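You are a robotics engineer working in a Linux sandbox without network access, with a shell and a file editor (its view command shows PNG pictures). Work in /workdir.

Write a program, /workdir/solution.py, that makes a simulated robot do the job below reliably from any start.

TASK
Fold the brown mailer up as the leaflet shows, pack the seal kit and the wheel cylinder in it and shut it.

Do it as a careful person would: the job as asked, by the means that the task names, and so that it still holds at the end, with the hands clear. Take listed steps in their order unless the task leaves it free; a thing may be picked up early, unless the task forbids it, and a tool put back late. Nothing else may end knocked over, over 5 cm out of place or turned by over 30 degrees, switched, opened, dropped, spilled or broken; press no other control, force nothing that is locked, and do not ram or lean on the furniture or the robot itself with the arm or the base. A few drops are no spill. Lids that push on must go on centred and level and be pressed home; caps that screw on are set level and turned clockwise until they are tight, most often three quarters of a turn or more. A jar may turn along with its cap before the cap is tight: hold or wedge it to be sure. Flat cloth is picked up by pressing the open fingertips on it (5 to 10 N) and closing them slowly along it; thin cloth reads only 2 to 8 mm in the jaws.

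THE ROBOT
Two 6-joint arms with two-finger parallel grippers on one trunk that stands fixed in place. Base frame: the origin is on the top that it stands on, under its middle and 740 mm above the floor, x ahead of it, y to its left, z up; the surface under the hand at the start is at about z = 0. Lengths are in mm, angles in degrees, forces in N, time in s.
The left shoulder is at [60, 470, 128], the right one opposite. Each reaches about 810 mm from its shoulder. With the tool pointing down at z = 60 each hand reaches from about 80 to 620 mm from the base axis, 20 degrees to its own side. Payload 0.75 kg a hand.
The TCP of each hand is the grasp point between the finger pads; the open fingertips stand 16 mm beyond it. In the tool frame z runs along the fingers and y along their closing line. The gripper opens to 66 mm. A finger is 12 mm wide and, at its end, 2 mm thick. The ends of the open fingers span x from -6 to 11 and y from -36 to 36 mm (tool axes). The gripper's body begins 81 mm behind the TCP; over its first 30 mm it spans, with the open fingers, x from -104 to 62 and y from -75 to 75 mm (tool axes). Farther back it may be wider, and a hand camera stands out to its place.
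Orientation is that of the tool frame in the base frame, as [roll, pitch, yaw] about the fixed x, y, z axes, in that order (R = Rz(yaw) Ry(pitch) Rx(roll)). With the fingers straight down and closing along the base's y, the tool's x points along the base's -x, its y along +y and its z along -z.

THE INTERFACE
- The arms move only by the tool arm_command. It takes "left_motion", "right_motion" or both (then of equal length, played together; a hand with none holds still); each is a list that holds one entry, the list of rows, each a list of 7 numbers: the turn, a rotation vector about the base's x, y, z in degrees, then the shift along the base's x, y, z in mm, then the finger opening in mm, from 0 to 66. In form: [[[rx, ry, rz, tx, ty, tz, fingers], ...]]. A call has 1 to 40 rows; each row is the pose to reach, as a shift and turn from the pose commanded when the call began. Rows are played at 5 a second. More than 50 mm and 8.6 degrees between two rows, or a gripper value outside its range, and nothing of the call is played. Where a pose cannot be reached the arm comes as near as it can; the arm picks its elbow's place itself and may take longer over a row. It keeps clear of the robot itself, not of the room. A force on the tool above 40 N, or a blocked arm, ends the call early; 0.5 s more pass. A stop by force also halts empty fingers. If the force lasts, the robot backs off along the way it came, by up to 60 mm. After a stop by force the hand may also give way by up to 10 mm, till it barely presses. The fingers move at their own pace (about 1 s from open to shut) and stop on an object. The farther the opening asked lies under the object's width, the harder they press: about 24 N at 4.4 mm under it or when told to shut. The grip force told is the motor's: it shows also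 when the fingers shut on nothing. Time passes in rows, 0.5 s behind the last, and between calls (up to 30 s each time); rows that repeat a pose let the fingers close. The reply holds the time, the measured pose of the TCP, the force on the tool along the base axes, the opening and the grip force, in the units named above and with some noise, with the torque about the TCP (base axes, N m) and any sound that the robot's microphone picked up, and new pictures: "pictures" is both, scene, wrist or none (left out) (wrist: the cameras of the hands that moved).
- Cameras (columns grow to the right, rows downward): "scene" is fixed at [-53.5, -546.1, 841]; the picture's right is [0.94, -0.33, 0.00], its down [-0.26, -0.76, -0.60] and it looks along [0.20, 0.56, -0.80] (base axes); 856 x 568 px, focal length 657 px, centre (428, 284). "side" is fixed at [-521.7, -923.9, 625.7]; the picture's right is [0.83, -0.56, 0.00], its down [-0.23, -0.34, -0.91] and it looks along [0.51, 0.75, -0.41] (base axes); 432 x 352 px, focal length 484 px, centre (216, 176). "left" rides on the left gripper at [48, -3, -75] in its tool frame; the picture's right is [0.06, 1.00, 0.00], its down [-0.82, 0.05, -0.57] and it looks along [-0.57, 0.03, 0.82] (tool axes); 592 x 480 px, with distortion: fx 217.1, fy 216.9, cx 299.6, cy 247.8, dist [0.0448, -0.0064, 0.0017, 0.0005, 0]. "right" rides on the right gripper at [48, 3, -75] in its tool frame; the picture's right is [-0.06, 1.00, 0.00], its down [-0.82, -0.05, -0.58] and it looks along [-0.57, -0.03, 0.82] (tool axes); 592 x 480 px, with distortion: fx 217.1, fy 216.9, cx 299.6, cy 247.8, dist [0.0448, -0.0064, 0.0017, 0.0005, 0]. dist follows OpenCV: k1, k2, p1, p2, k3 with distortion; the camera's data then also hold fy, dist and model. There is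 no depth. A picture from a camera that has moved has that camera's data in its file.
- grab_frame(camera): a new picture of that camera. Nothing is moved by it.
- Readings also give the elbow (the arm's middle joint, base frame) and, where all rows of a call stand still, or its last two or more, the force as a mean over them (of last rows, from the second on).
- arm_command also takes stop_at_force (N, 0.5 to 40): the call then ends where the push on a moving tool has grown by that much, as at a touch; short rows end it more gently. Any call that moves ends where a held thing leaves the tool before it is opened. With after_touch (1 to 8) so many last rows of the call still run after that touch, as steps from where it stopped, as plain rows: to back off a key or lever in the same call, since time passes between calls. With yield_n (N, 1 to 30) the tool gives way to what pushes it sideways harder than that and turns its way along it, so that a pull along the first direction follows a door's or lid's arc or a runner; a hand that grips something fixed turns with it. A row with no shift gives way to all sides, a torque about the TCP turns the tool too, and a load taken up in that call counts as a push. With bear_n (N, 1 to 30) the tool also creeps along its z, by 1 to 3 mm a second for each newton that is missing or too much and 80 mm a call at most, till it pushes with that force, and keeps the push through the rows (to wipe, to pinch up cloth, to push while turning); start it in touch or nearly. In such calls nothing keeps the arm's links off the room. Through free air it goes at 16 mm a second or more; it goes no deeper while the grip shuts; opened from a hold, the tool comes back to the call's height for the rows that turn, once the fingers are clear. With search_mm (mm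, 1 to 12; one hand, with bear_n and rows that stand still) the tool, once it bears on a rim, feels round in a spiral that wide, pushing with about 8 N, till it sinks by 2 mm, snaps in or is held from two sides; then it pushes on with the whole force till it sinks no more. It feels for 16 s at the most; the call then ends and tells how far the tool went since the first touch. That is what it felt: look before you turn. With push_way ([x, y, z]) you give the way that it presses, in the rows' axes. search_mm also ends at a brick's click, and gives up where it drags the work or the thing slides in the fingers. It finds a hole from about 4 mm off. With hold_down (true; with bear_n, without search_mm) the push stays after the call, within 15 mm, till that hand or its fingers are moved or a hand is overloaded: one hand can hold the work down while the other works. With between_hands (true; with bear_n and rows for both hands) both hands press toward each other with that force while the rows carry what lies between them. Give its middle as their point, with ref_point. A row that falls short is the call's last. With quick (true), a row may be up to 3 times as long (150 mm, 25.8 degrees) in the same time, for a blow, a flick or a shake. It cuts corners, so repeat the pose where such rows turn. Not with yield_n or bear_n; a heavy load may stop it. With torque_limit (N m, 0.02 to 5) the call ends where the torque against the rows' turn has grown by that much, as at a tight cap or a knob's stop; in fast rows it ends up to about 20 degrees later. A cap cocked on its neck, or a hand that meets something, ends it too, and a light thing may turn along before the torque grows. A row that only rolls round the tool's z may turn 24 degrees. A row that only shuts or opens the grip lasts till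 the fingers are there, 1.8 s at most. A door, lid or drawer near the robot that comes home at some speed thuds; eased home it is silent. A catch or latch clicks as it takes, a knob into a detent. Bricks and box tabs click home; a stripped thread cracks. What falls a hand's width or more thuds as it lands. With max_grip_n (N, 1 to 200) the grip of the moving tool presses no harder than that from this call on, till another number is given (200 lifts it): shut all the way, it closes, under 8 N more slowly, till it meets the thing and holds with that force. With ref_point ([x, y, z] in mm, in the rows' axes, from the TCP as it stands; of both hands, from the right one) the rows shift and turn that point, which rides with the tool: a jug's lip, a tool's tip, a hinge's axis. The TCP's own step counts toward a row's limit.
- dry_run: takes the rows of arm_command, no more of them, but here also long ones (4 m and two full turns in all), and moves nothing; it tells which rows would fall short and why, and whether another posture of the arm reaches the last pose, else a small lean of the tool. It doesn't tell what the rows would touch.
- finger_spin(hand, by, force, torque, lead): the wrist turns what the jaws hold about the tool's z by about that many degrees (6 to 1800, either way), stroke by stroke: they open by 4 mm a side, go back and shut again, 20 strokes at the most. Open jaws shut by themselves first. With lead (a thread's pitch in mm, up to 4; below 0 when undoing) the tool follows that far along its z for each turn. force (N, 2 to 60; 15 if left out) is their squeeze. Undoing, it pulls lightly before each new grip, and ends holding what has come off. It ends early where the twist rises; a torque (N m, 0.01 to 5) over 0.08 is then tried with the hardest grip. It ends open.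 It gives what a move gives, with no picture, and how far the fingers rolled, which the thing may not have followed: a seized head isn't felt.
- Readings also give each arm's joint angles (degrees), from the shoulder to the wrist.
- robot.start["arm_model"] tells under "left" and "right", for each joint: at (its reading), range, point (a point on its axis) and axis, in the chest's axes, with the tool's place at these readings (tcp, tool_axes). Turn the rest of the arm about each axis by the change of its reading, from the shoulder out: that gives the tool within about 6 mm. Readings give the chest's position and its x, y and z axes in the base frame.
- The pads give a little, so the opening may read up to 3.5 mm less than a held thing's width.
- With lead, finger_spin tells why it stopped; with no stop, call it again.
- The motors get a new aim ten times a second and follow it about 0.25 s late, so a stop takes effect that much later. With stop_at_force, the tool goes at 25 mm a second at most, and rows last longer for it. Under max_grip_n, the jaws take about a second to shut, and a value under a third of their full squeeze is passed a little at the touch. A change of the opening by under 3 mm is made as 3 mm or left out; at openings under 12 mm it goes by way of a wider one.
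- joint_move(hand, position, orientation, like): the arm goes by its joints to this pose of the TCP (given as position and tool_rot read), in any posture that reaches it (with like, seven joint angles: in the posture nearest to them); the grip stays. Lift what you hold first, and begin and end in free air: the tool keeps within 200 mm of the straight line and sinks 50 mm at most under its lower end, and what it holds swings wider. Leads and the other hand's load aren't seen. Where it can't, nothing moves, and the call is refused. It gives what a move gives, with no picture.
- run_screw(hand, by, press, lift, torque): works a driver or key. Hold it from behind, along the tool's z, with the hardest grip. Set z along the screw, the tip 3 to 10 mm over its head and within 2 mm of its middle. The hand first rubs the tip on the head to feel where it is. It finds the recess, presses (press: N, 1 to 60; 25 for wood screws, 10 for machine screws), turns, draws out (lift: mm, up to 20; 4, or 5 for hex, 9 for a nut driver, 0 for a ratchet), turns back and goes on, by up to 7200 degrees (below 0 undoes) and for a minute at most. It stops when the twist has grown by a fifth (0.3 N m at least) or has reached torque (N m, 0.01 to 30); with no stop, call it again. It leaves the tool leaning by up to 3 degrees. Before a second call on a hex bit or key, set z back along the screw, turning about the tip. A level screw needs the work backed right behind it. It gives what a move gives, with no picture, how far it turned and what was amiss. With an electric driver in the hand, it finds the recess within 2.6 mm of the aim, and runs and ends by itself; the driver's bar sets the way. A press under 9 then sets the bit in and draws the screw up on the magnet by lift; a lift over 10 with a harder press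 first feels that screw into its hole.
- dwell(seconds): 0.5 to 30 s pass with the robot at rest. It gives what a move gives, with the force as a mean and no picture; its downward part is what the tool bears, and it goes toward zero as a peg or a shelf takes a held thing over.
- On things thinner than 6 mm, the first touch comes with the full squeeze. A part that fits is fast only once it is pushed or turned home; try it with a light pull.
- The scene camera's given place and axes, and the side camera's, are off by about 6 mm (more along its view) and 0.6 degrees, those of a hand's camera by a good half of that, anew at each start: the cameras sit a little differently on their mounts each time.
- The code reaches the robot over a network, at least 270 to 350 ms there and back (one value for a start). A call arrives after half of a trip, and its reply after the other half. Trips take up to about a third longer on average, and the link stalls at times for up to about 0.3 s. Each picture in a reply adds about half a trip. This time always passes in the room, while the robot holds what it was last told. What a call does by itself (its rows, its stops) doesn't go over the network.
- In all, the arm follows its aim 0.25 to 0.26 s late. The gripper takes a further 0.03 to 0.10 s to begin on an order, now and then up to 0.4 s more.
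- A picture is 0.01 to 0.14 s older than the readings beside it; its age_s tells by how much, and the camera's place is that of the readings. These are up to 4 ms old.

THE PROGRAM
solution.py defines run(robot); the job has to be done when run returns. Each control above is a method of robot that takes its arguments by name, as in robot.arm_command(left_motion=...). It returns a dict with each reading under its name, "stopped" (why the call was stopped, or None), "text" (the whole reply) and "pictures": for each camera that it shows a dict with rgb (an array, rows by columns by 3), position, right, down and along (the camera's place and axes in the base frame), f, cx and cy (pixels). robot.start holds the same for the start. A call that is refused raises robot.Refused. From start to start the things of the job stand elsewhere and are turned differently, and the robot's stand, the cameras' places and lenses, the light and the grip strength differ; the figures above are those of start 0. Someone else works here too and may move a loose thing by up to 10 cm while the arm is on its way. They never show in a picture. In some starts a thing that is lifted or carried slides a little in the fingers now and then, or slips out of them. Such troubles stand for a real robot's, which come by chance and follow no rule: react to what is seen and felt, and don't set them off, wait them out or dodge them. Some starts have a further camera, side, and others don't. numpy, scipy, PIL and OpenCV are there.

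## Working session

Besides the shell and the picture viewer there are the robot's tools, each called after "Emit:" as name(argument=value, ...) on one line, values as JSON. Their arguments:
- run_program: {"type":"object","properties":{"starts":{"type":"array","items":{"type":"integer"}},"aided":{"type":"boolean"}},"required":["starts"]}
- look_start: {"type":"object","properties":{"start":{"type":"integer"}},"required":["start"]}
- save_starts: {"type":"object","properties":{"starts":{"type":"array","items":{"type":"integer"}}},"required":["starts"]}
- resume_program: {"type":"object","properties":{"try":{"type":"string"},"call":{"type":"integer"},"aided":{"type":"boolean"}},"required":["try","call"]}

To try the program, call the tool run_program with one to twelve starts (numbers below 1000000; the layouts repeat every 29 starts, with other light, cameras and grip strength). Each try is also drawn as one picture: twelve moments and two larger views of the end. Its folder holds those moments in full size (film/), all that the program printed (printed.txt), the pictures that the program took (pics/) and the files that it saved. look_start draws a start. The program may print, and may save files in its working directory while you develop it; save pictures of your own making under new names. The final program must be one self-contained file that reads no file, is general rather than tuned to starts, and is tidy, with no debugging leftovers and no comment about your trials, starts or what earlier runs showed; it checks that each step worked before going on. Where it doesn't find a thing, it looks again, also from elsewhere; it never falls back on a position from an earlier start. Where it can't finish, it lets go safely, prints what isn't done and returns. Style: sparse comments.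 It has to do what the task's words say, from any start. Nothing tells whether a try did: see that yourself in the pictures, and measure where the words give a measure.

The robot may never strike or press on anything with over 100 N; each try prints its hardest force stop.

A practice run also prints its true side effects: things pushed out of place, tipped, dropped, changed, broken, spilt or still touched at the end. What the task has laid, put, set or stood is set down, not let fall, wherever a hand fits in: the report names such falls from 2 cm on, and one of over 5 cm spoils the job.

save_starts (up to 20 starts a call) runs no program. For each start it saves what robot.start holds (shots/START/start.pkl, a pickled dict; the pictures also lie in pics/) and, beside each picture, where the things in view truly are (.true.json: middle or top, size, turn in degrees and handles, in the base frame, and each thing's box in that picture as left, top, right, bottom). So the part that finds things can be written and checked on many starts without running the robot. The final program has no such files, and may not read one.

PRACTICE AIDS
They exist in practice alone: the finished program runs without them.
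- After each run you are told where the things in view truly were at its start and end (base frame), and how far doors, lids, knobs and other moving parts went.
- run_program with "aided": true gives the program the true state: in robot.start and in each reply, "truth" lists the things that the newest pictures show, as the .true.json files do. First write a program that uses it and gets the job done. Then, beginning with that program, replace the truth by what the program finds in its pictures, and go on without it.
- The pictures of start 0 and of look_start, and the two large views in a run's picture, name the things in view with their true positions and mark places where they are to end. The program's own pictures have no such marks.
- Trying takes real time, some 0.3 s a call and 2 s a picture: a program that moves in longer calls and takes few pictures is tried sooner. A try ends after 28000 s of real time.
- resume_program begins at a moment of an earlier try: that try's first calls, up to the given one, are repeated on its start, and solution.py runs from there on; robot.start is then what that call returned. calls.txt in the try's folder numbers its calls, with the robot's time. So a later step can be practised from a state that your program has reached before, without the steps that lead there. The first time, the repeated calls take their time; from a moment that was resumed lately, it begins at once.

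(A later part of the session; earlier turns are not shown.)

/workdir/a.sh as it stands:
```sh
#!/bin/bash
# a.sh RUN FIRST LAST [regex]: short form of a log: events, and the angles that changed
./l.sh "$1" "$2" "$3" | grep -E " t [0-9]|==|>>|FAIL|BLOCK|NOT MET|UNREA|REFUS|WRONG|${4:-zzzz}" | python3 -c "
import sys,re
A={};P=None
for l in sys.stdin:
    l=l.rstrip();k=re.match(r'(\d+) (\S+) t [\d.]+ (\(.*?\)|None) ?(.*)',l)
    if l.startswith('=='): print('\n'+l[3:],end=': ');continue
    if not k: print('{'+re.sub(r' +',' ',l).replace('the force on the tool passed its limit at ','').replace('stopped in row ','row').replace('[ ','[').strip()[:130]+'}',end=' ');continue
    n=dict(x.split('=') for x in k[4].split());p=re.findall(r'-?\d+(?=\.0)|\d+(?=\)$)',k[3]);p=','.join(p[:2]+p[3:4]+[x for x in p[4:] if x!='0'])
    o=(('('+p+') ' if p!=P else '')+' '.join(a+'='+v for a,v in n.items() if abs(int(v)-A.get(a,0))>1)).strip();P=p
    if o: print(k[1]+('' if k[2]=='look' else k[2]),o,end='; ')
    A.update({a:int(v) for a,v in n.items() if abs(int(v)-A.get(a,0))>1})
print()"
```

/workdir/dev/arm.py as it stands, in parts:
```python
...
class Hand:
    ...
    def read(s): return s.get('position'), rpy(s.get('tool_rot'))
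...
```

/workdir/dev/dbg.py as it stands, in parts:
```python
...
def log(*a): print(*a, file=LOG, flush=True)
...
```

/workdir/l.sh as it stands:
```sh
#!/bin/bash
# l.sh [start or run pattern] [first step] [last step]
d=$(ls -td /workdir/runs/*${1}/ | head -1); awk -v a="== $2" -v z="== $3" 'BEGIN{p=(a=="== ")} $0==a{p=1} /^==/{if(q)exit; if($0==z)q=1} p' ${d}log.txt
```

Emit:
run_program(starts=[40,51,3,58,7,1], aided=true)

```text
start 40: the program ran to its end; ended at 979 s after 632 calls; force stops 0; side effects: none; picture: runs/080_start40/film.png
truly, at the start (base frame, mm): brown mailer middle [93.0, 199.0, 2.0], turned -61.0 degrees; seal kit middle [152.0, -196.0, 20.0], turned -101.0 degrees; brown mailer inside top [96.0, 201.0, 3.0], turned -61.0 degrees; wheel cylinder middle [58.0, -178.0, 25.0], turned -101.0 degrees; blue shorts middle [295.0, -374.0, 33.0], its own corners (two of the hem, then the upper outer ends) [[287.0, -426.0, 1.0], [404.0, -421.0, 1.0], [418.0, -313.0, 3.0], [269.0, -286.0, 3.0]], the middle of its top edge [374.0, -358.0, 1.0], 18% lying open; brown mailer tuck flap middle [307.0, 318.0, 2.0], turned to -0.0 degrees (shut 90.0, open 0.0); brown mailer left lid wing middle [189.0, 368.0, 2.0], turned to 0.0 degrees (shut 90.0, open 0.0); brown mailer lid middle [238.0, 280.0, 2.0], turned to -0.0 degrees (shut 90.0, open 0.0); box leaflet middle [493.0, 187.0, 133.0], turned -108.0 degrees; brown mailer left back ear middle [113.0, 334.0, 2.0], turned to 0.0 degrees (shut 90.0, open 0.0); brown mailer right lid wing middle [287.0, 192.0, 2.0], turned to 0.0 degrees (shut 90.0, open 0.0); brown mailer back wall middle [166.0, 240.0, 2.0], turned to -0.0 degrees (shut 90.0, open 0.0); brown mailer right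 back ear middle [217.0, 145.0, 2.0], turned to 0.0 degrees (shut 90.0, open 0.0); brown mailer left outer wall middle [34.0, 305.0, 2.0], turned to -0.0 degrees (shut 90.0, open 0.0); brown mailer left wall top middle [17.0, 337.0, 2.0], turned to -0.0 degrees (shut 90.0, open 0.0); scrap tray middle [275.0, 510.0, -168.0], turned -90.0 degrees
truly, at the end (base frame, mm): brown mailer middle [269.0, 26.0, 2.0], turned -91.0 degrees; seal kit middle [152.0, -196.0, 20.0], turned -101.0 degrees; brown mailer inside top [273.0, 26.0, 3.0], turned -91.0 degrees; wheel cylinder middle [58.0, -178.0, 25.0], turned -101.0 degrees; brown mailer left lid wing middle [333.0, 126.0, 115.0], turned to 0.1 degrees (shut 90.0, open 0.0); brown mailer left inner wall middle [271.0, 218.0, 2.0], turned to -0.0 degrees (shut 90.0, open 0.0); brown mailer left wall top middle [271.0, 183.0, 2.0], turned to -0.0 degrees (shut 90.0, open 0.0); brown mailer left front ear middle [204.0, 130.0, 32.0], turned to -37.4 degrees (shut 90.0, open 0.0); brown mailer left back ear middle [336.0, 129.0, 32.0], turned to -37.3 degrees (shut 90.0, open 0.0); brown mailer left outer wall middle [271.0, 147.0, 2.0], turned to 0.0 degrees (shut 90.0, open 0.0); goods board middle [108.0, -187.0, 6.0], turned -101.0 degrees; brown mailer right lid wing middle [332.0, -75.0, 115.0], turned to -1.3 degrees (shut 90.0, open 0.0); brown mailer right wall top middle [268.0, -59.0, 67.0], turned to 80.0 degrees (shut 90.0, open 0.0); brown mailer right front ear middle [239.0, -59.0, 33.0], turned to 89.5 degrees (shut 90.0, open 0.0); brown mailer right outer wall middle [268.0, -62.0, 34.0], turned to 89.6 degrees (shut 90.0, open 0.0); blue shorts middle [295.0, -374.0, 33.0], its own corners (two of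 the hem, then the upper outer ends) [[287.0, -426.0, 1.0], [404.0, -421.0, 1.0], [418.0, -313.0, 3.0], [269.0, -286.0, 3.0]], the middle of its top edge [374.0, -358.0, 1.0], 18% lying open
truly, parts that move: brown mailer tuck flap turns from 90 (shut) to 0 (open) degrees: -0 at the start, -0 to 20.5 on the way, 15.9 at the end; brown mailer left lid wing turns from 90 (shut) to 0 (open) degrees: 0 at the start, 0 to 0.1 on the way, 0.1 at the end; brown mailer lid turns from 90 (shut) to 0 (open) degrees: -0 at the start, -30.9 to 11.7 on the way, -11.1 at the end; brown mailer left back ear turns from 90 (shut) to 0 (open) degrees: 0 at the start, -77.9 to 0 on the way, -37.3 at the end; brown mailer right lid wing turns from 90 (shut) to 0 (open) degrees: 0 at the start, -13.8 to 0.8 on the way, -1.3 at the end; brown mailer back wall turns from 90 (shut) to 0 (open) degrees: -0 at the start, -0.1 to 163.1 on the way, 89.1 at the end; brown mailer right back ear turns from 90 (shut) to 0 (open) degrees: 0 at the start, -77.9 to 161.8 on the way, 89.5 at the end; brown mailer left outer wall turns from 90 (shut) to 0 (open) degrees: -0 at the start, -0 to 0.3 on the way, 0 at the end
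FAILED flip_left

start 51: the program ran to its end; ended at 1228 s after 856 calls; force stops 3, the hardest at 44 N; side effects: parcel right side is still touched; parcel right inner is still touched; picture: runs/080_start51/film.png
truly, at the start (base frame, mm): brown mailer middle [73.0, 192.0, 2.0], turned -69.0 degrees; seal kit middle [176.0, -163.0, 20.0], turned 110.0 degrees; brown mailer inside top [77.0, 194.0, 3.0], turned -69.0 degrees; wheel cylinder middle [266.0, -131.0, 25.0], turned 110.0 degrees; goods board middle [218.0, -148.0, 6.0], turned 110.0 degrees; brown mailer right inner wall middle [142.0, 13.0, 2.0], turned to -0.0 degrees (shut 90.0, open 0.0); brown mailer right back ear middle [189.0, 121.0, 2.0], turned to 0.0 degrees (shut 90.0, open 0.0); brown mailer right wall top middle [130.0, 46.0, 2.0], turned to -0.0 degrees (shut 90.0, open 0.0); brown mailer right lid wing middle [265.0, 158.0, 2.0], turned to 0.0 degrees (shut 90.0, open 0.0); brown mailer right outer wall middle [117.0, 79.0, 2.0], turned to -0.0 degrees (shut 90.0, open 0.0); brown mailer tuck flap middle [302.0, 280.0, 2.0], turned to -0.0 degrees (shut 90.0, open 0.0); brown mailer lid middle [229.0, 252.0, 2.0], turned to -0.0 degrees (shut 90.0, open 0.0); box leaflet middle [585.0, 83.0, 133.0], turned -88.0 degrees; brown mailer left lid wing middle [192.0, 346.0, 2.0], turned to 0.0 degrees (shut 90.0, open 0.0); brown mailer back wall middle [152.0, 222.0, 2.0], turned to -0.0 degrees (shut 90.0, open 0.0); brown mailer left back ear middle [112.0, 322.0, 2.0], turned to 0.0 degrees (shut 90.0, open 0.0)
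truly, at the end (base frame, mm): brown mailer middle [270.0, 78.0, 2.0], turned -87.0 degrees; seal kit middle [273.0, 56.0, 11.0], turned -177.0 degrees; brown mailer inside top [274.0, 78.0, 4.0], turned -87.0 degrees; wheel cylinder middle [270.0, 115.0, 17.0], turned -176.0 degrees; brown mailer right wall top middle [275.0, -7.0, 67.0], turned to 78.5 degrees (shut 90.0, open 0.0); brown mailer right inner wall middle [275.0, -4.0, 36.0], turned to 101.8 degrees (shut 90.0, open 0.0); brown mailer right outer wall middle [275.0, -10.0, 34.0], turned to 89.7 degrees (shut 90.0, open 0.0); brown mailer right front ear middle [245.0, -9.0, 33.0], turned to 89.5 degrees (shut 90.0, open 0.0); brown mailer right back ear middle [303.0, -6.0, 32.0], turned to 89.5 degrees (shut 90.0, open 0.0); brown mailer left lid wing middle [317.0, 180.0, 118.0], turned to 8.3 degrees (shut 90.0, open 0.0); brown mailer right lid wing middle [305.0, 4.0, 118.0], turned to 94.8 degrees (shut 90.0, open 0.0); brown mailer front wall middle [218.0, 75.0, 34.0], turned to 88.8 degrees (shut 90.0, open 0.0); brown mailer back wall middle [321.0, 80.0, 35.0], turned to 90.9 degrees (shut 90.0, open 0.0); brown mailer left wall top middle [266.0, 163.0, 68.0], turned to 78.7 degrees (shut 90.0, open 0.0); brown mailer lid middle [325.0, 80.0, 117.0], turned to -5.6 degrees (shut 90.0, open 0.0); brown mailer left back ear middle [294.0, 164.0, 33.0], turned to 89.5 degrees (shut 90.0, open 0.0)
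truly, parts that move: brown mailer right inner wall turns from 90 (shut) to 0 (open) degrees: -0 at the start, -0 to 110 on the way, 101.8 at the end; brown mailer right back ear turns from 90 (shut) to 0 (open) degrees: 0 at the start, -77.6 to 167.6 on the way, 89.5 at the end; brown mailer right wall top turns from 90 (shut) to 0 (open) degrees: -0 at the start, -5.4 to 93.3 on the way, 78.5 at the end; brown mailer right lid wing turns from 90 (shut) to 0 (open) degrees: 0 at the start, -13.1 to 172 on the way, 94.8 at the end; brown mailer right outer wall turns from 90 (shut) to 0 (open) degrees: -0 at the start, -1.8 to 90.4 on the way, 89.7 at the end; brown mailer tuck flap turns from 90 (shut) to 0 (open) degrees: -0 at the start, -0 to 41 on the way, 17.4 at the end; brown mailer lid turns from 90 (shut) to 0 (open) degrees: -0 at the start, -32.2 to 12.5 on the way, -5.6 at the end; brown mailer left lid wing turns from 90 (shut) to 0 (open) degrees: 0 at the start, -7.5 to 84.3 on the way, 8.3 at the end
FAILED wingL

start 3: the program ran to its end; ended at 972 s after 626 calls; force stops 1, the hardest at 40 N; side effects: none; picture: runs/080_start3/film.png
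truly, at the start (base frame, mm): brown mailer middle [122.0, 178.0, 2.0], turned -113.0 degrees; seal kit middle [18.0, -189.0, 20.0], turned 84.0 degrees; brown mailer inside top [126.0, 176.0, 3.0], turned -113.0 degrees; wheel cylinder middle [114.0, -199.0, 25.0], turned 84.0 degrees; brown mailer tuck flap middle [348.0, 82.0, 2.0], turned to -0.0 degrees (shut 90.0, open 0.0); brown mailer right lid wing middle [236.0, 20.0, 2.0], turned to 0.0 degrees (shut 90.0, open 0.0); brown mailer lid middle [275.0, 113.0, 2.0], turned to -0.0 degrees (shut 90.0, open 0.0); brown mailer left lid wing middle [314.0, 206.0, 2.0], turned to 0.0 degrees (shut 90.0, open 0.0); brown mailer left back ear middle [240.0, 244.0, 2.0], turned to 0.0 degrees (shut 90.0, open 0.0); brown mailer right back ear middle [156.0, 46.0, 2.0], turned to 0.0 degrees (shut 90.0, open 0.0); box leaflet middle [534.0, 172.0, 133.0], turned -111.0 degrees; brown mailer back wall middle [200.0, 145.0, 2.0], turned to -0.0 degrees (shut 90.0, open 0.0); brown mailer left outer wall middle [169.0, 289.0, 2.0], turned to -0.0 degrees (shut 90.0, open 0.0); brown mailer left wall top middle [183.0, 322.0, 2.0], turned to -0.0 degrees (shut 90.0, open 0.0); brown mailer left inner wall middle [197.0, 354.0, 2.0], turned to -0.0 degrees (shut 90.0, open 0.0); brown mailer right outer wall middle [75.0, 66.0, 2.0], turned to -0.0 degrees (shut 90.0, open 0.0)
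truly, at the end (base frame, mm): brown mailer middle [269.0, 25.0, 2.0], turned -90.0 degrees; seal kit middle [18.0, -189.0, 20.0], turned 84.0 degrees; brown mailer inside top [273.0, 25.0, 3.0], turned -90.0 degrees; wheel cylinder middle [114.0, -199.0, 25.0], turned 84.0 degrees; brown mailer left lid wing middle [333.0, 126.0, 115.0], turned to 0.1 degrees (shut 90.0, open 0.0); brown mailer left inner wall middle [269.0, 217.0, 2.0], turned to -0.0 degrees (shut 90.0, open 0.0); brown mailer left wall top middle [269.0, 182.0, 2.0], turned to -0.0 degrees (shut 90.0, open 0.0); brown mailer left front ear middle [204.0, 128.0, 32.0], turned to -37.0 degrees (shut 90.0, open 0.0); brown mailer left back ear middle [335.0, 128.0, 32.0], turned to -37.2 degrees (shut 90.0, open 0.0); brown mailer left outer wall middle [269.0, 146.0, 2.0], turned to 0.0 degrees (shut 90.0, open 0.0); brown mailer right lid wing middle [334.0, -76.0, 115.0], turned to -1.3 degrees (shut 90.0, open 0.0); brown mailer right wall top middle [269.0, -60.0, 67.0], turned to 79.7 degrees (shut 90.0, open 0.0); brown mailer right front ear middle [240.0, -60.0, 33.0], turned to 89.5 degrees (shut 90.0, open 0.0); brown mailer right outer wall middle [269.0, -64.0, 34.0], turned to 89.6 degrees (shut 90.0, open 0.0); brown mailer right inner wall middle [269.0, -56.0, 36.0], turned to 99.6 degrees (shut 90.0, open 0.0); goods board middle [63.0, -194.0, 6.0], turned 84.0 degrees
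truly, parts that move: brown mailer tuck flap turns from 90 (shut) to 0 (open) degrees: -0 at the start, -0 to 40 on the way, 17.5 at the end; brown mailer right lid wing turns from 90 (shut) to 0 (open) degrees: 0 at the start, -13 to 0.3 on the way, -1.3 at the end; brown mailer lid turns from 90 (shut) to 0 (open) degrees: -0 at the start, -33.9 to 11.7 on the way, -12.8 at the end; brown mailer left lid wing turns from 90 (shut) to 0 (open) degrees: 0 at the start, 0 to 0.2 on the way, 0.1 at the end; brown mailer left back ear turns from 90 (shut) to 0 (open) degrees: 0 at the start, -77.8 to 0.2 on the way, -37.2 at the end; brown mailer right back ear turns from 90 (shut) to 0 (open) degrees: 0 at the start, -77.8 to 163.4 on the way, 89.5 at the end; brown mailer back wall turns from 90 (shut) to 0 (open) degrees: -0 at the start, -0.1 to 163.1 on the way, 89.2 at the end; brown mailer left outer wall turns from 90 (shut) to 0 (open) degrees: -0 at the start, -0 to 0.6 on the way, 0 at the end
FAILED flip_left

start 58: the program ran to its end; ended at 1131 s after 705 calls; force stops 0; side effects: none; picture: runs/080_start58/film.png
truly, at the start (base frame, mm): brown mailer middle [159.0, 145.0, 2.0], turned -79.0 degrees; seal kit middle [77.0, -302.0, 20.0], turned 164.0 degrees; brown mailer inside top [163.0, 146.0, 3.0], turned -79.0 degrees; wheel cylinder middle [104.0, -210.0, 25.0], turned 164.0 degrees; brown mailer right lid wing middle [341.0, 77.0, 2.0], turned to 0.0 degrees (shut 90.0, open 0.0); brown mailer lid middle [322.0, 176.0, 2.0], turned to -0.0 degrees (shut 90.0, open 0.0); brown mailer right back ear middle [260.0, 55.0, 2.0], turned to 0.0 degrees (shut 90.0, open 0.0); brown mailer tuck flap middle [399.0,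 191.0, 2.0], turned to -0.0 degrees (shut 90.0, open 0.0); brown mailer back wall middle [241.0, 161.0, 2.0], turned to -0.0 degrees (shut 90.0, open 0.0); box leaflet middle [577.0, 127.0, 133.0], turned -96.0 degrees; blue shorts middle [345.0, -374.0, 33.0], its own corners (two of the hem, then the upper outer ends) [[337.0, -426.0, 1.0], [454.0, -421.0, 1.0], [468.0, -313.0, 3.0], [319.0, -286.0, 3.0]], the middle of its top edge [424.0, -358.0, 1.0], 18% lying open; brown mailer right outer wall middle [182.0, 26.0, 2.0], turned to -0.0 degrees (shut 90.0, open 0.0); brown mailer right wall top middle [188.0, -9.0, 2.0], turned to -0.0 degrees (shut 90.0, open 0.0); brown mailer left lid wing middle [303.0, 275.0, 2.0], turned to 0.0 degrees (shut 90.0, open 0.0); brown mailer right inner wall middle [195.0, -43.0, 2.0], turned to -0.0 degrees (shut 90.0, open 0.0); brown mailer left back ear middle [220.0, 266.0, 2.0], turned to 0.0 degrees (shut 90.0, open 0.0)
truly, at the end (base frame, mm): brown mailer middle [267.0, 55.0, 2.0], turned -91.0 degrees; seal kit middle [270.0, 32.0, 11.0], turned 179.0 degrees; brown mailer inside top [271.0, 55.0, 3.0], turned -91.0 degrees; wheel cylinder middle [270.0, 94.0, 16.0], turned 178.0 degrees; brown mailer lid middle [268.0, 55.0, 64.0], turned to 91.5 degrees (shut 90.0, open 0.0); brown mailer left wall top middle [269.0, 140.0, 67.0], turned to 80.3 degrees (shut 90.0, open 0.0); brown mailer front wall middle [215.0, 56.0, 34.0], turned to 89.2 degrees (shut 90.0, open 0.0); brown mailer tuck flap middle [218.0, 56.0, 33.0], turned to 88.1 degrees (shut 90.0, open 0.0); brown mailer left lid wing middle [270.0, 130.0, 41.0], turned to 95.0 degrees (shut 90.0, open 0.0); brown mailer right wall top middle [266.0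, -30.0, 67.0], turned to 80.3 degrees (shut 90.0, open 0.0); brown mailer left front ear middle [240.0, 140.0, 33.0], turned to 89.5 degrees (shut 90.0, open 0.0); brown mailer left inner wall middle [269.0, 136.0, 36.0], turned to 98.9 degrees (shut 90.0, open 0.0); brown mailer left outer wall middle [269.0, 143.0, 34.0], turned to 89.6 degrees (shut 90.0, open 0.0); brown mailer right lid wing middle [268.0, -20.0, 41.0], turned to 95.0 degrees (shut 90.0, open 0.0); brown mailer back wall middle [318.0, 54.0, 34.0], turned to 91.2 degrees (shut 90.0, open 0.0); brown mailer left back ear middle [297.0, 139.0, 32.0], turned to 89.5 degrees (shut 90.0, open 0.0)
truly, parts that move: brown mailer right lid wing turns from 90 (shut) to 0 (open) degrees: 0 at the start, -12.4 to 172 on the way, 95 at the end; brown mailer lid turns from 90 (shut) to 0 (open) degrees: -0 at the start, -35.4 to 91.5 on the way, 91.5 at the end; brown mailer right back ear turns from 90 (shut) to 0 (open) degrees: 0 at the start, -77.1 to 163 on the way, 89.5 at the end; brown mailer tuck flap turns from 90 (shut) to 0 (open) degrees: -0 at the start, -0 to 132.7 on the way, 88.1 at the end; brown mailer back wall turns from 90 (shut) to 0 (open) degrees: -0 at the start, -0.1 to 163 on the way, 91.2 at the end; brown mailer right outer wall turns from 90 (shut) to 0 (open) degrees: -0 at the start, -0.2 to 90.4 on the way, 89.6 at the end; brown mailer right wall top turns from 90 (shut) to 0 (open) degrees: -0 at the start, -0.7 to 99.4 on the way, 80.3 at the end; brown mailer left lid wing turns from 90 (shut) to 0 (open) degrees: 0 at the start, -1.3 to 172 on the way, 95 at the end

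start 7: the program ran to its end; ended at 1250 s after 859 calls; force stops 4, the hardest at 48 N; side effects: none; picture: runs/080_start7/film.png
truly, at the start (base frame, mm): brown mailer middle [113.0, 189.0, 2.0], turned -106.0 degrees; seal kit middle [56.0, -274.0, 20.0], turned -164.0 degrees; brown mailer inside top [117.0, 188.0, 3.0], turned -106.0 degrees; wheel cylinder middle [29.0, -182.0, 25.0], turned -164.0 degrees; brown mailer right lid wing middle [245.0, 46.0, 2.0], turned to 0.0 degrees (shut 90.0, open 0.0); brown mailer left lid wing middle [300.0, 240.0, 2.0], turned to 0.0 degrees (shut 90.0, open 0.0); brown mailer left back ear middle [222.0, 270.0, 2.0], turned to 0.0 degrees (shut 90.0, open 0.0); brown mailer right back ear middle [163.0, 63.0, 2.0], turned to 0.0 degrees (shut 90.0, open 0.0); box leaflet middle [540.0, 3.0, 133.0], turned -82.0 degrees; brown mailer tuck flap middle [348.0, 122.0, 2.0], turned to -0.0 degrees (shut 90.0, open 0.0); brown mailer lid middle [273.0, 143.0, 2.0], turned to -0.0 degrees (shut 90.0, open 0.0); brown mailer back wall middle [194.0, 166.0, 2.0], turned to -0.0 degrees (shut 90.0, open 0.0); brown mailer left wall top middle [156.0, 340.0, 2.0], turned to -0.0 degrees (shut 90.0, open 0.0); brown mailer left outer wall middle [146.0, 305.0, 2.0], turned to -0.0 degrees (shut 90.0, open 0.0); brown mailer left inner wall middle [165.0, 373.0, 2.0], turned to -0.0 degrees (shut 90.0, open 0.0); brown mailer right wall top middle [70.0, 38.0, 2.0], turned to -0.0 degrees (shut 90.0, open 0.0)
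truly, at the end (base frame, mm): brown mailer middle [283.0, 11.0, 2.0], turned -90.0 degrees; seal kit middle [56.0, -274.0, 20.0], turned -164.0 degrees; brown mailer inside top [287.0, 11.0, 3.0], turned -90.0 degrees; wheel cylinder middle [29.0, -182.0, 25.0], turned -164.0 degrees; brown mailer front wall middle [231.0, 10.0, 34.0], turned to 88.7 degrees (shut 90.0, open 0.0); brown mailer left front ear middle [253.0, 95.0, 33.0], turned to 90.4 degrees (shut 90.0, open 0.0); brown mailer left outer wall middle [282.0, 122.0, 24.0], turned to 43.7 degrees (shut 90.0, open 0.0); brown mailer left lid wing middle [347.0, 112.0, 115.0], turned to -1.0 degrees (shut 90.0, open 0.0); brown mailer left inner wall middle [282.0, 117.0, 64.0], turned to 80.2 degrees (shut 90.0, open 0.0); brown mailer right front ear middle [254.0, -75.0, 33.0], turned to 89.5 degrees (shut 90.0, open 0.0); brown mailer left back ear middle [312.0, 98.0, 33.0], turned to 84.4 degrees (shut 90.0, open 0.0); brown mailer back wall middle [335.0, 11.0, 34.0], turned to 89.0 degrees (shut 90.0, open 0.0); brown mailer right inner wall middle [283.0, -71.0, 36.0], turned to 99.4 degrees (shut 90.0, open 0.0); brown mailer right outer wall middle [283.0, -78.0, 34.0], turned to 89.6 degrees (shut 90.0, open 0.0); brown mailer left wall top middle [282.0, 146.0, 50.0], turned to 35.5 degrees (shut 90.0, open 0.0); brown mailer right wall top middle [283.0, -75.0, 67.0], turned to 79.9 degrees (shut 90.0, open 0.0)
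truly, parts that move: brown mailer right lid wing turns from 90 (shut) to 0 (open) degrees: 0 at the start, -13.1 to 0.7 on the way, -1.2 at the end; brown mailer left lid wing turns from 90 (shut) to 0 (open) degrees: 0 at the start, -1.1 to 0.4 on the way, -1 at the end; brown mailer left back ear turns from 90 (shut) to 0 (open) degrees: 0 at the start, -77.1 to 164.1 on the way, 84.4 at the end; brown mailer right back ear turns from 90 (shut) to 0 (open) degrees: 0 at the start, -77.1 to 164.7 on the way, 89.5 at the end; brown mailer tuck flap turns from 90 (shut) to 0 (open) degrees: -0 at the start, -0 to 40.1 on the way, 15.7 at the end; brown mailer lid turns from 90 (shut) to 0 (open) degrees: -0 at the start, -34.5 to 11.7 on the way, -12.7 at the end; brown mailer back wall turns from 90 (shut) to 0 (open) degrees: -0 at the start, -0.1 to 163 on the way, 89 at the end; brown mailer left wall top turns from 90 (shut) to 0 (open) degrees: -0 at the start, -0.4 to 71.2 on the way, 35.5 at the end
FAILED side_overL

start 1: the program ran to its end; ended at 788 s after 477 calls; force stops 2, the hardest at 41 N; side effects: parcel is still touched; picture: runs/080_start1/film.png
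truly, at the start (base frame, mm): brown mailer middle [83.0, 192.0, 2.0], turned -51.0 degrees; seal kit middle [81.0, -169.0, 20.0], turned 28.0 degrees; brown mailer inside top [86.0, 195.0, 3.0], turned -51.0 degrees; wheel cylinder middle [125.0, -255.0, 25.0], turned 28.0 degrees; brown mailer right inner wall middle [203.0, 43.0, 2.0], turned to -0.0 degrees (shut 90.0, open 0.0); brown mailer right wall top middle [181.0, 70.0, 2.0], turned to -0.0 degrees (shut 90.0, open 0.0); brown mailer right outer wall middle [159.0, 98.0, 2.0], turned to -0.0 degrees (shut 90.0, open 0.0); brown mailer right back ear middle [215.0, 160.0, 2.0], turned to 0.0 degrees (shut 90.0, open 0.0); box leaflet middle [535.0, 74.0, 133.0], turned -100.0 degrees; brown mailer tuck flap middle [274.0, 346.0, 2.0], turned to -0.0 degrees (shut 90.0, open 0.0); brown mailer right lid wing middle [276.0, 218.0, 2.0], turned to 0.0 degrees (shut 90.0, open 0.0); brown mailer right front ear middle [86.0, 57.0, 2.0], turned to -0.0 degrees (shut 90.0, open 0.0); brown mailer lid middle [213.0, 296.0, 2.0], turned to -0.0 degrees (shut 90.0, open 0.0); goods board middle [102.0, -209.0, 6.0], turned 28.0 degrees; brown mailer back wall middle [149.0, 245.0, 2.0], turned to -0.0 degrees (shut 90.0, open 0.0); brown mailer left lid wing middle [150.0, 375.0, 2.0], turned to 0.0 degrees (shut 90.0, open 0.0)
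truly, at the end (base frame, mm): brown mailer middle [238.0, 150.0, 2.0], turned -81.0 degrees; seal kit middle [81.0, -169.0, 20.0], turned 28.0 degrees; brown mailer inside top [242.0, 151.0, 3.0], turned -81.0 degrees; wheel cylinder middle [125.0, -255.0, 25.0], turned 28.0 degrees; brown mailer front wall middle [184.0, 142.0, 34.0], turned to 85.0 degrees (shut 90.0, open 0.0); brown mailer left front ear middle [169.0, 248.0, 33.0], turned to 4.6 degrees (shut 90.0, open 0.0); brown mailer left outer wall middle [219.0, 270.0, 2.0], turned to 0.1 degrees (shut 90.0, open 0.0); brown mailer right inner wall middle [253.0, 53.0, 74.0], turned to 41.4 degrees (shut 90.0, open 0.0); brown mailer right lid wing middle [315.0, 60.0, 116.0], turned to 0.1 degrees (shut 90.0, open 0.0); brown mailer back wall middle [292.0, 159.0, 34.0], turned to 84.6 degrees (shut 90.0, open 0.0); brown mailer tuck flap middle [299.0, 160.0, 194.0], turned to 16.4 degrees (shut 90.0, open 0.0); brown mailer right front ear middle [219.0, 63.0, 34.0], turned to 94.3 degrees (shut 90.0, open 0.0); brown mailer left wall top middle [213.0, 305.0, 2.0], turned to 0.0 degrees (shut 90.0, open 0.0); brown mailer right wall top middle [258.0, 24.0, 56.0], turned to 58.7 degrees (shut 90.0, open 0.0); brown mailer lid middle [300.0, 160.0, 116.0], turned to -0.1 degrees (shut 90.0, open 0.0); brown mailer left back ear middle [286.0, 264.0, 31.0], turned to -29.6 degrees (shut 90.0, open 0.0)
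truly, parts that move: brown mailer right inner wall turns from 90 (shut) to 0 (open) degrees: -0 at the start, -0 to 75.5 on the way, 41.4 at the end; brown mailer right wall top turns from 90 (shut) to 0 (open) degrees: -0 at the start, -0.8 to 99.5 on the way, 58.7 at the end; brown mailer right outer wall turns from 90 (shut) to 0 (open) degrees: -0 at the start, -0.1 to 90.4 on the way, 60.5 at the end; brown mailer right back ear turns from 90 (shut) to 0 (open) degrees: 0 at the start, -78 to 165.8 on the way, 133.6 at the end; brown mailer tuck flap turns from 90 (shut) to 0 (open) degrees: -0 at the start, -0 to 39.6 on the way, 16.4 at the end; brown mailer right lid wing turns from 90 (shut) to 0 (open) degrees: 0 at the start, 0 to 0.1 on the way, 0.1 at the end; brown mailer right front ear turns from 90 (shut) to 0 (open) degrees: -0 at the start, -78 to 162 on the way, 94.3 at the end; brown mailer lid turns from 90 (shut) to 0 (open) degrees: -0 at the start, -0.2 to 12.4 on the way, -0.1 at the end
FAILED side_overR
```

```bash
cd /workdir; ./a.sh t58 side_upR | cut -c1-520;  for s in t40 t3; do echo "#### $s"; ./a.sh $s side_upR | cut -c1-600; done; echo "### 1"; ./a.sh t1 ear_b1R | cut -c1-900
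```

```text
side_upR: 308 (247,154,8) front=80 back=80 fearL=-38 bearL=-37 fearR=89 bearR=84 innerR=11; 316up (248,153,8) tuck=17 bearR=86 outerR=75 topR=8 innerR=23; 320 bearR=84 innerR=14; 
front_uprightR: 330 front=88 outerR=36; 
back_uprightR: 339 (248,152,8) back=85; 350 (249,152,8) back=88; 
side_overR: 357 bearR=88 outerR=77 innerR=24; 366pinch bearR=90 outerR=90 topR=69 innerR=111; {368 >> heard: click} 374 topR=80 innerR=99; 
lid_backR: 380 (250,152,8) wingR=-2; 
cross: 387 (249,154,8) lid=-15; 397 (265,59,1); 
flip_left: 416 (270,48,-1) innerL=14; 
hold_right: 426 (272,53,-1); 
ear_b1L: 441 bearL=44; 
ear_b2L: 457 (273,54,-1) bearL=85; 
ear_fL: 479 (274,54,-2) fearL=91 bearL=66; 
side_upL: 487up outerL=72 topL=10 innerL=28; 491 innerL=16; 
side_overL: 498 bearL=88 outerL=76 topL=8 innerL=26; 507pinch (273,55,-1) bearL=90 outerL=90 topL=70 innerL=111; {509 >> heard: click} 515 (272,56,0) topL=80 innerL=99; 
leave: 521 (272,54,0); 
pack: 
wingR: 600 (273,54,-1); 616pinch (274,53,-1) front=90 wingR=172; 620 back=91 lid=-9 wingR=96; 
wingL: 629 (272,53,0); 637 (273,57,1); 653pinch (273,58,1) wingL=172; 657 wingL=96; 
tuck_down: 664 (270,57,0); 680 (271,55,0) lid=-3 tuck=70; 
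close: 705 (267,55,-1) lid=92 tuck=88; 
#### t40

side_upR: 348 (247,149,7) front=80 back=80 fearL=-38 bearL=-38 fearR=89 bearR=84 innerR=13; 356up tuck=16 outerR=73 topR=8 innerR=26; 360 innerR=16; 
front_uprightR: 371 (247,148,7) front=88 outerR=35; 
back_uprightR: 382 back=85; 393 back=88; 
side_overR: 400 bearR=88 outerR=74 innerR=28; 409pinch (247,147,7) bearR=90 outerR=90 topR=70 innerR=110; {411 >> heard: click} 417 (247,147,6) topR=80 innerR=99; 
lid_backR: 423 wingR=-2; 
cross: 430 (247,148,6) lid=-13; 441 (263,55,0); 
flip_left: 460 (264,43,-1); 472 (265,34,-1); 485 (266,23,-1); {BLOCKED} 510 (265,56,0) lid=-11; 527 (266,45,0); 540 (267,34,-1); 553 (268,25,-1); {BLOCKED} 578 (266,55,0); 596 (268,46,0); 608 (269,37,0); 620 (269,26,-1); {BLOCKED} {FAILED flip_left} 
#### t3

side_upR: 346 (248,152,8) front=80 back=80 fearL=-37 bearL=-37 fearR=89 bearR=85 innerR=13; 354up tuck=18 outerR=72 topR=8 innerR=26; 358 innerR=15; 
front_uprightR: 367 (249,151,8) front=88 outerR=34; 
back_uprightR: 377 back=85; 388 back=88; 
side_overR: 395 bearR=88 outerR=74 innerR=27; 404pinch (249,150,8) bearR=90 outerR=90 topR=70 innerR=110; {406 >> heard: click} 412 (249,151,8) topR=80 innerR=99; 
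lid_backR: 418 wingR=-2; 
cross: 425 (248,153,8) lid=-14; 436 (263,57,0); 
flip_left: 454 (265,47,0); 467 (266,36,0); 479 (266,26,-1); {BLOCKED} 505 (264,58,0); 522 (265,48,0); 535 (267,37,0); 548 (270,27,0); {BLOCKED} 562 lid=-12; 573 (264,58,1); 590 (266,46,0); 602 (268,36,0); 614 (269,25,0); {BLOCKED} {FAILED flip_left} 
### 1

ear_b1R: 249 (244,156,8) front=84 back=89 fearL=-38 bearL=-38 fearR=-38 bearR=-38 innerR=13; 265 bearR=49; 
ear_b2R: 281 (245,155,8) back=80 bearR=86; 
ear_fR: 304 front=80 fearR=89; 
side_upR: 313 (247,151,8); 320up tuck=16 outerR=76 topR=8 innerR=24; 324 innerR=15; 
front_uprightR: 335 (248,151,8) front=88 outerR=36; 
back_uprightR: 346 (248,150,8) back=85; 357 back=88; 
side_overR: 364 bearR=88 outerR=77 innerR=24; {369 >> row3 (right hand): the held thing left the tool} {372 >> row2 (right hand): the held thing left the tool} 377pinch (251,142,8) outerR=89 topR=92 innerR=71; {384 >> stopped (right hand): the held thing left the tool} 387 (254,144,9) outerR=66 topR=62 innerR=43; {NOT MET {'outerR': 66, 'innerR': 43}} 394 (259,102,26) front=81 back=78 fearL=10 bearL=-30 fearR=94 bearR=83 outerR=49 topR=56 innerR=39; {398 >> row4 (right hand): 40 N} {BLOCKED} 402blocked (272,113,35) front=84 fearL=14 bearR=118 outerR=65 topR=74 innerR=37; 407 (272,112,35) back=80 wingL=-2 topR=59 innerR=39; 415 (278,112,31) back=82 fearL=5; {UNREACHABLE left [197.4 136.8 42.1] [70.3 -3.8 134.3 -12.7 25.9 -173.5] 4.625365105397469} {UNREACHABLE left [191.3 146.9 42.4] [71.2 -5.9 137. -14.5 24.9 -173.5] 8.564294853200868} {UNREACHABLE left [185.2 157.1 42.8] [72.1 -8.1 139.
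```

```bash
cd /workdir; for s in t51 t7; do echo "#### $s"; ./a.sh $s side_upR | cut -c1-800; done; cat l.sh
```

```text
#### t51

side_upR: 380 (232,150,9) front=80 back=80 fearL=-37 bearL=-37 fearR=89 bearR=87 innerR=14; {386 >> row2 (right hand): 44 N} {BLOCKED} 390blocked (232,149,9) outerR=2 innerR=11; 395 (233,149,9); {401 >> row4 (right hand): 40 N} {BLOCKED} 405blocked (234,150,9) outerR=5 topR=-3 innerR=7; 410 (234,149,9) outerR=3 innerR=12; 418up (235,149,10) tuck=18 outerR=80 topR=5 innerR=20; 422 (235,148,10) outerR=38 innerR=14; 
front_uprightR: 432 front=91; 442 front=85 fearR=74 outerR=28; 453 (235,147,10) fearR=76; 
back_uprightR: 464 (236,147,10) back=84; 475 back=89; 
side_overR: 482 front=83 fearR=87 outerR=79 topR=7 innerR=24; {487 >> row3 (right hand): the held thing left the tool} {489 >> row2 (right hand): the held thing left the tool} 495pinch (238,143,10) fearR=90 bearR=90 outerR=90 topR=71 innerR=110; 505 front=81 topR=75 innerR=104; 
lid_backR: 511 back=81 lid=-14 wingR=-2; 
cross: 529 (264,61,1); 
flip_left: 547 (267,53,0) innerL=13; 
hold_right: 557 (270,58,0); 
ear_b1L: 572 (270,59,0) bearL=44; 
ear_b2L: 588 (270,60,0) bearL=81; {NOT MET {'bearL': 81}} 602 bearL=85; 
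ear_fL: 625 (269,62,1) fearL=88 bearL=74; 
side_upL: 633up bearL=86 outerL=72 topL=9 innerL=27; 637 back=84 innerL=15; 
side_overL: 644 outerL=74 innerL=26; 653pinch (268,64,2) front=83 fearL=90 bearL=90 outerL=90 topL=70 innerL=110; {657 >> heard: click} {657 >> row6 (left hand): 40 N} {BLOCKED} 661blocked front=87 back=87 topL=80 innerL=100 topR=78 innerR=101; 667 (268,66,2); 
leave: 673 lid=-12; 
pack: 703down (269,66,2); 
wingR: 755 (269,67,2); 771pinch (271,67,2) lid=-3 wingR=172 topR=80; 775 front=89 back=91 lid=-9 wingR=95; 
wingL: 784 (269,67,3); 793 (271,75,3) topR=78 innerR=103; 809pinch (271,78,2) lid=-4 wingL=-5; 813 lid=-6 wingL=9; {NOT MET {'wingL': 9}} 829pinch (271,78,3) lid=-3 wingL=-8; 833 lid=-6 wingL=8; {NOT MET {'wingL': 8}} 849pinch (270,78,3) lid=-3 wingL=-6; 853 lid=-6 wingL=8; {NOT MET {'wingL': 8}} {FAILED wingL} 
#### t7

side_upR: 405 (249,152,9) front=80 back=80 fearL=-37 bearL=-37 fearR=88 bearR=83 innerR=12; 413up tuck=16 bearR=85 outerR=74 topR=8 innerR=24; 417 innerR=15; 
front_uprightR: 428 front=91 outerR=35; 439 (249,151,9) front=80; 450 front=88; 
back_uprightR: 461 back=85; 472 (250,151,9) back=88; 
side_overR: 479 bearR=88 outerR=76 innerR=26; 488pinch fearR=90 bearR=90 outerR=90 topR=69 innerR=111; {490 >> heard: click} 496 topR=80 innerR=99; 
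lid_backR: 502 wingR=-2; 
cross: 509 (250,153,9) lid=-14; 521 (264,59,0); 
flip_left: 542 (267,50,0); 557 (270,41,1); 569 (272,30,0); {BLOCKED} 595 (274,21,0); 607 (278,11,0); 621 (279,-2,0); {BLOCKED} 648 (262,62,1); 666 (264,51,0); 678 (268,37,-1); 692 (275,21,-3) innerL=13; 
hold_right: 708 (263,59,0); 719 (265,64,0); 
ear_b1L: 734 bearL=47; 
ear_b2L: 750 (265,65,0) bearL=85; 
ear_fL: 772 (265,66,0) fearL=92 bearL=66; 
side_upL: 780up outerL=74 topL=9 innerL=27; 784 innerL=15; 
side_overL: 791 bearL=88 outerL=78 innerL=24; {798 >> row2 (left hand): the held thing left the tool} 802pinch (265,69,0) fearL=90 bearL=90 outerL=90 topL=58 innerL=122; {806 >> row9 (left hand): 48 N} {BLOCKED} 810blocked (267,68,-1) topL=60 innerL=119; 816 (266,69,1) bearL=85 outerL=52 topL=34 innerL=81; 823 (271,55,1) outerL=50; {827 >> row4 (left hand): 48 N} {BLOCKED} 831blocked (275,39,0) outerL=47 topL=43 innerL=78; 836 topL=36 innerL=80; 843 (280,23,1) outerL=45; {847 >> row4 (left hand): 47 N (hand on the other arm)} {BLOCKED} 851blocked (283,11,0) topL=42; 856 topL=36; {FAILED side_overL} 
#!/bin/bash
# l.sh [start or run pattern] [first step] [last step]
d=$(ls -td /workdir/runs/*${1}/ | head -1); awk -v a="== $2" -v z="== $3" 'BEGIN{p=(a=="== ")} $0==a{p=1} /^==/{if(q)exit; if($0==z)q=1} p' ${d}log.txt
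```

```bash
cd /workdir; for s in t58 t40 t7; do echo "#### $s"; ./l.sh $s flip_left flip_left | grep -v " look t" | head -13 | cut -c1-170; done; echo; ./l.sh t40 flips flips | grep -v " look t" | head -5 | cut -c1-170;  for s in t58 t1 t51; do echo "#### $s"; ./l.sh $s side_overR side_overR | cut -c1-210 | head -14; done
```

```text
#### t58
== flip_left
  touch l z -0.4 give 0.31 pen 3.1 F [-1.2  1.  19.5]
    down out [ -6.8 221.3  -0.3] in [ -6.4 155.3   2.5] tilt 1.8 F [-7.  9. 14.] w 66.1 1.0
    nip out [ -6.3 220.5  -0.3] in [ -6.1 155.1   2.5] tilt 1.8 F [-5.  7. 14.] w 65.4 7.8
    flip out [ -4.5 202.1  39.6] in [ -3.7 149.4   3.6] tilt 1.8 F [-6. 16. 17.] w 63.8 8.1
#### t40
== flip_left
  touch l z 1.7 give 0.32 pen 5.2 F [-4.2  5.  34.1]
    down out [ -7.5 222.6   2.4] in [ -6.7 156.6   5. ] tilt 1.8 F [-10.  12.  15.] w 66.1 0.1
    nip out [ -6.9 214.7   2.4] in [ -6.6 169.2   4.5] tilt 2.0 F [ 3.  1. 16.] w 45.5 2.1
  touch l z 2.0 give 0.34 pen 5.5 F [ 0.2  1.1 25.9]
    down out [ -8.  222.    2.3] in [ -7.6 156.    4.6] tilt 1.8 F [-6.  8. 12.] w 66.1 0.6
    nip out [ -6.3 212.9   2.6] in [ -6.6 167.8   4. ] tilt 1.8 F [-8. 11. 10.] w 45.1 2.1
  touch l z 2.2 give 0.35 pen 5.7 F [-3.1  4.6 26.3]
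    down out [ -8.1 223.2   2.3] in [ -7.8 157.1   4.4] tilt 1.8 F [-8. 12. 17.] w 66.1 0.0
    nip out [ -6.2 213.1   2.3] in [ -6.2 167.6   3.7] tilt 1.8 F [-3.  5. 17.] w 45.5 3.1
  BLOCKED
488 blocked t 762.9 ([266.0, 23.0, 2.0], -1.0, 0) fearL=-38 bearL=-37 outerR=90 topR=80 innerR=99
  ASTRAY
#### t7
== flip_left
  touch l z 1.1 give 0.31 pen 4.6 F [-2.9  2.8 18.1]
    down out [ -5.2 222.    1.8] in [ -3.9 156.2   4.3] tilt 1.8 F [-8. 10. 13.] w 65.9 0.1
    nip out [ -3.2 213.5   2. ] in [ -3.  167.3   3.5] tilt 1.7 F [-9. 12. 14.] w 46.2 2.8
  touch l z 1.0 give 0.33 pen 4.5 F [-1.5  1.6 23.5]
    down out [ -6.  220.5   2. ] in [ -5.5 154.6   4.5] tilt 1.8 F [-7. 12. 13.] w 65.9 0.1
    nip out [ -5.8 212.9   1.9] in [ -6.2 167.2   4. ] tilt 1.9 F [ 6. -2. 17.] w 45.8 1.8
  touch l z 1.4 give 0.34 pen 4.9 F [-1.6 -0.1 26.1]
    down out [ -6.1 222.2   1.7] in [ -5.7 156.3   3.9] tilt 1.8 F [-10.  15.  15.] w 65.9 0.2
    nip out [ -3.6 212.1   1.9] in [ -3.7 166.3   3.5] tilt 1.8 F [-6. 11. 13.] w 45.8 3.1
  BLOCKED
572 blocked t 818.0 ([272.0, 30.0, 2.0], 0.0, 0) front=89 fearL=-37 bearL=-37 fearR=90 outerR=90 topR=80
  touch l z 1.5 give 0.36 pen 5.0 F [ 0.4 -0.7 16.1]

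== flips
  touch l z -0.5 give 0.72 pen 3.1 F [ 0.9 -0.9 11.4]
    down out [ -28.8 -228.7    2.7] in [ -28.3 -162.6    2.3] tilt 1.8 F [-2. -5. 20.] w 66.1 0.7
    nip out [ -29.4 -225.9   -0.1] in [ -29.1 -164.3    2.4] tilt 3.8 F [ 5. 11. 23.] w 61.6 9.0
    flip out [ -29.7 -211.7   39.3] in [ -29.9 -163.1    3.8] tilt 3.8 F [ -6. -12.  13.] w 60.2 9.2
#### t58
== side_overR
357 look t 562.7 ([249.0, 152.0, 2.0], 8.0, 0) front=88 back=88 fearL=-38 bearL=-37 fearR=89 bearR=88 outerR=77 topR=8 innerR=24
366 pinch t 577.6 ([249.0, 152.0, 2.0], 8.0, 0) front=88 back=88 fearL=-38 fearR=90 bearR=90 outerR=90 topR=69 innerR=111
366 pinch r tip [-10.1 -86.   20.1] err [ 0.6 -3.7 -1.2] F [ 9. 20. -3.] w 8.4
368 >> heard: click
368 bear r tip [ -7.1 -84.7  15.2] err [ 3.   1.3 -4.9] F [-2. -6. 17.] w 9.9
374 look t 588.5 ([249.0, 152.0, 2.0], 8.0, 0) front=88 back=88 tuck=17 fearL=-38 fearR=89 bearR=89 outerR=90 topR=80 innerR=99
#### t1
== side_overR
364 look t 594.0 ([248.0, 150.0, 2.0], 8.0, 0) front=88 back=88 fearL=-38 bearL=-38 fearR=89 bearR=88 outerR=77 topR=8 innerR=24
369 >> stopped in row 3 (right hand): the held thing left the tool
372 >> stopped in row 2 (right hand): the held thing left the tool
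377 pinch t 617.9 ([251.0, 142.0, 2.0], 8.0, 0) front=88 back=88 fearL=-38 fearR=89 bearR=89 outerR=89 topR=92 innerR=71
377 pinch r tip [ -7.1 -87.1  24.2] err [14.7 -9.5 -1.2] F [  7.  -2. -11.] w 21.0
379 bear r tip [ -4.  -83.7  24.1] err [ 3.   3.4 -0.1] F [ -2. -15.  22.] w 24.5
381 bear r tip [ -0.6 -82.8  15. ] err [ 6.5  4.3 -9.2] F [ -2. -19.  27.] w 26.2
384 >> stopped (right hand): the held thing left the tool
387 look t 633.2 ([254.0, 144.0, 2.0], 9.0, 0) front=88 back=88 fearL=-38 fearR=89 bearR=87 outerR=66 topR=62 innerR=43
  NOT MET {'outerR': 66, 'innerR': 43}
394 look t 647.6 ([259.0, 102.0, 2.0], 26.0, 0) front=81 back=78 fearL=10 bearL=-30 fearR=94 bearR=83 outerR=49 topR=56 innerR=39
398 >> stopped in row 4 (right hand): the force on the tool passed its limit at 40 N 
  BLOCKED
#### t51
== side_overR
482 look t 662.2 ([236.0, 147.0, 2.0], 10.0, 0) front=83 back=89 fearL=-37 fearR=87 bearR=88 outerR=79 topR=7 innerR=24
487 >> stopped in row 3 (right hand): the held thing left the tool
489 >> stopped in row 2 (right hand): the held thing left the tool
495 pinch t 685.0 ([238.0, 143.0, 2.0], 10.0, 0) front=84 back=89 fearL=-37 bearL=-37 fearR=90 bearR=90 outerR=90 topR=71 innerR=110
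495 pinch r tip [ -8.5 -89.8  28.5] err [12.9 -7.8 -0.1] F [  3.  -8. -11.] w 8.5
497 bear r tip [ -6.  -87.1  23.1] err [ 2.5  2.7 -5.4] F [ -2. -14.  20.] w 13.1
499 bear r tip [ -0.9 -87.5   1.7] err [  7.7   2.3 -26.8] F [  2. -14.  24.] w 12.0
505 look t 700.1 ([238.0, 143.0, 2.0], 10.0, 0) front=81 back=89 tuck=18 fearL=-37 fearR=90 bearR=90 outerR=90 topR=75 innerR=104
```

```bash
cd /workdir; python3 - <<'E'
import re,glob
rows={}
for f in sorted(glob.glob('runs/07[89]*/log.txt')+glob.glob('runs/080*/log.txt')):
    L=open(f).read().split('\n');step=''
    for i,l in enumerate(L):
        if l.startswith('=='): step=l[3:]
        if l.startswith('  touch') and 'down out' in L[i+1] and 'nip' in L[i+2]:
            n=lambda s:[float(x) for x in re.findall(r'-?\d+\.?\d*',s)];t=n(l);d=n(L[i+1]);p=n(L[i+2])
            name,e=('innerL',d[1]-223) if d[1]>180 else ('innerR',-d[1]-223) if d[1]<-180 else ('front',-d[0]-116.6) if d[0]<0 else ('tuck',d[0]-274.2)
            k=[x for x in L[i+3:i+7] if ' look t' in x];r=re.search(name+r'=(\d+)',k[0]) if k else None
            rows.setdefault(name,[]).append('%s z%.1f e%.1f w%.0f>%s'%(f[5:8]+f[14:16].strip('/'),t[0],e,p[10],r[1] if r else '-'))
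for k,v in rows.items(): print(k,'; '.join(v))
E
```

```text
innerR 07811 z-0.3 e5.8 w64>13; 07814 z0.1 e4.5 w63>13; 07821 z-0.8 e4.2 w66>12; 07822 z-0.2 e7.4 w61>12; 0786 z-0.5 e4.7 w64>12; 07918 z-0.7 e5.7 w61>13; 07924 z-0.9 e4.0 w64>12; 0793 z-0.2 e4.4 w63>13; 07940 z-0.5 e5.0 w63>13; 07943 z-0.6 e4.9 w64>12; 07951 z-0.6 e5.7 w61>12; 07958 z0.2 e3.0 w65>12; 0797 z-1.5 e2.5 w64>12; 0801 z-0.6 e5.2 w62>13; 0803 z-0.2 e5.0 w62>13; 08040 z-0.5 e5.7 w62>13; 08051 z-0.6 e1.6 w65>12; 08058 z0.1 e3.3 w65>11; 0807 z-1.6 e5.6 w62>12
front 07811 z-0.3 e2.3 w63>13; 07814 z0.1 e3.3 w61>7; 07814 z0.1 e-0.2 w63>17; 07821 z-0.9 e4.4 w61>11; 07822 z-0.3 e3.6 w62>12; 0786 z-0.8 e3.7 w62>13; 07918 z-0.4 e1.6 w63>13; 07924 z-0.7 e3.7 w63>-; 07924 z-0.5 e2.2 w65>2; 07924 z-0.6 e2.1 w65>8; 0793 z-0.3 e5.8 w61>10; 07940 z-0.1 e3.3 w63>13; 07943 z-0.5 e3.7 w64>-; 07943 z-0.7 e2.4 w63>13; 07951 z-0.9 e1.6 w64>13; 07958 z0.2 e3.0 w64>13; 0797 z-1.3 e3.2 w61>10; 0801 z-0.8 e3.2 w63>13; 0803 z-0.5 e1.3 w62>13; 08040 z-0.2 e2.4 w63>13; 08058 z0.1 e3.5 w64>13; 0807 z-1.5 e1.9 w63>12
tuck 07811 z-0.6 e3.6 w62>14; 07814 z-0.9 e1.6 w65>15; 07821 z-0.6 e2.9 w63>15; 07822 z-0.3 e2.6 w63>15; 0786 z-0.6 e2.1 w63>15; 07918 z-1.1 e1.8 w65>16; 07924 z-1.0 e1.3 w64>15; 0793 z-0.8 e3.2 w63>16; 07940 z-0.5 e3.1 w63>14; 07943 z-0.8 e3.1 w60>14; 07951 z-0.7 e1.5 w62>15; 07958 z-0.9 e3.1 w62>15; 0797 z-0.9 e0.8 w64>15; 0801 z-1.1 e2.5 w62>16; 0803 z-0.6 e1.6 w64>16; 08040 z-0.4 e2.4 w64>15; 08051 z-0.7 e-1.1 w65>16; 08058 z-0.7 e1.7 w64>15; 0807 z-1.0 e2.0 w64>16
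innerL 07814 z35.3 e-2.3 w45>-; 07814 z36.4 e-1.6 w44>-; 07814 z34.7 e-2.4 w46>-; 0803 z2.1 e1.6 w46>-; 0803 z2.1 e0.9 w45>-; 0803 z2.2 e0.2 w45>-; 0803 z2.2 e0.9 w45>-; 0803 z2.0 e-1.1 w45>-; 0803 z2.3 e-2.1 w45>-; 0803 z2.0 e-0.6 w46>-; 0803 z2.4 e0.4 w45>-; 0803 z2.1 e0.9 w45>-; 08040 z1.7 e-0.4 w46>-; 08040 z2.0 e-1.0 w45>-; 08040 z2.2 e0.2 w46>-; 08040 z2.0 e0.3 w45>-; 08040 z2.0 e-0.9 w46>-; 08040 z2.1 e0.3 w46>-; 08040 z1.9 e0.7 w46>-; 08040 z2.1 e-0.9 w46>-; 08040 z2.1 e-0.3 w45>-; 08051 z-0.7 e-1.9 w65>13; 08058 z-0.4 e-1.7 w65>14; 0807 z1.1 e-1.0 w46>-; 0807 z1.0 e-2.5 w46>-; 0807 z1.4 e-0.8 w46>-; 0807 z1.5 e-2.7 w47>-; 0807 z1.6 e-3.0 w44>-; 0807 z-1.2 e-1.0 w46>-; 0807 z1.5 e-1.6 w45>-; 0807 z1.6 e-2.4 w45>-; 0807 z-0.8 e-2.4 w65>13
```

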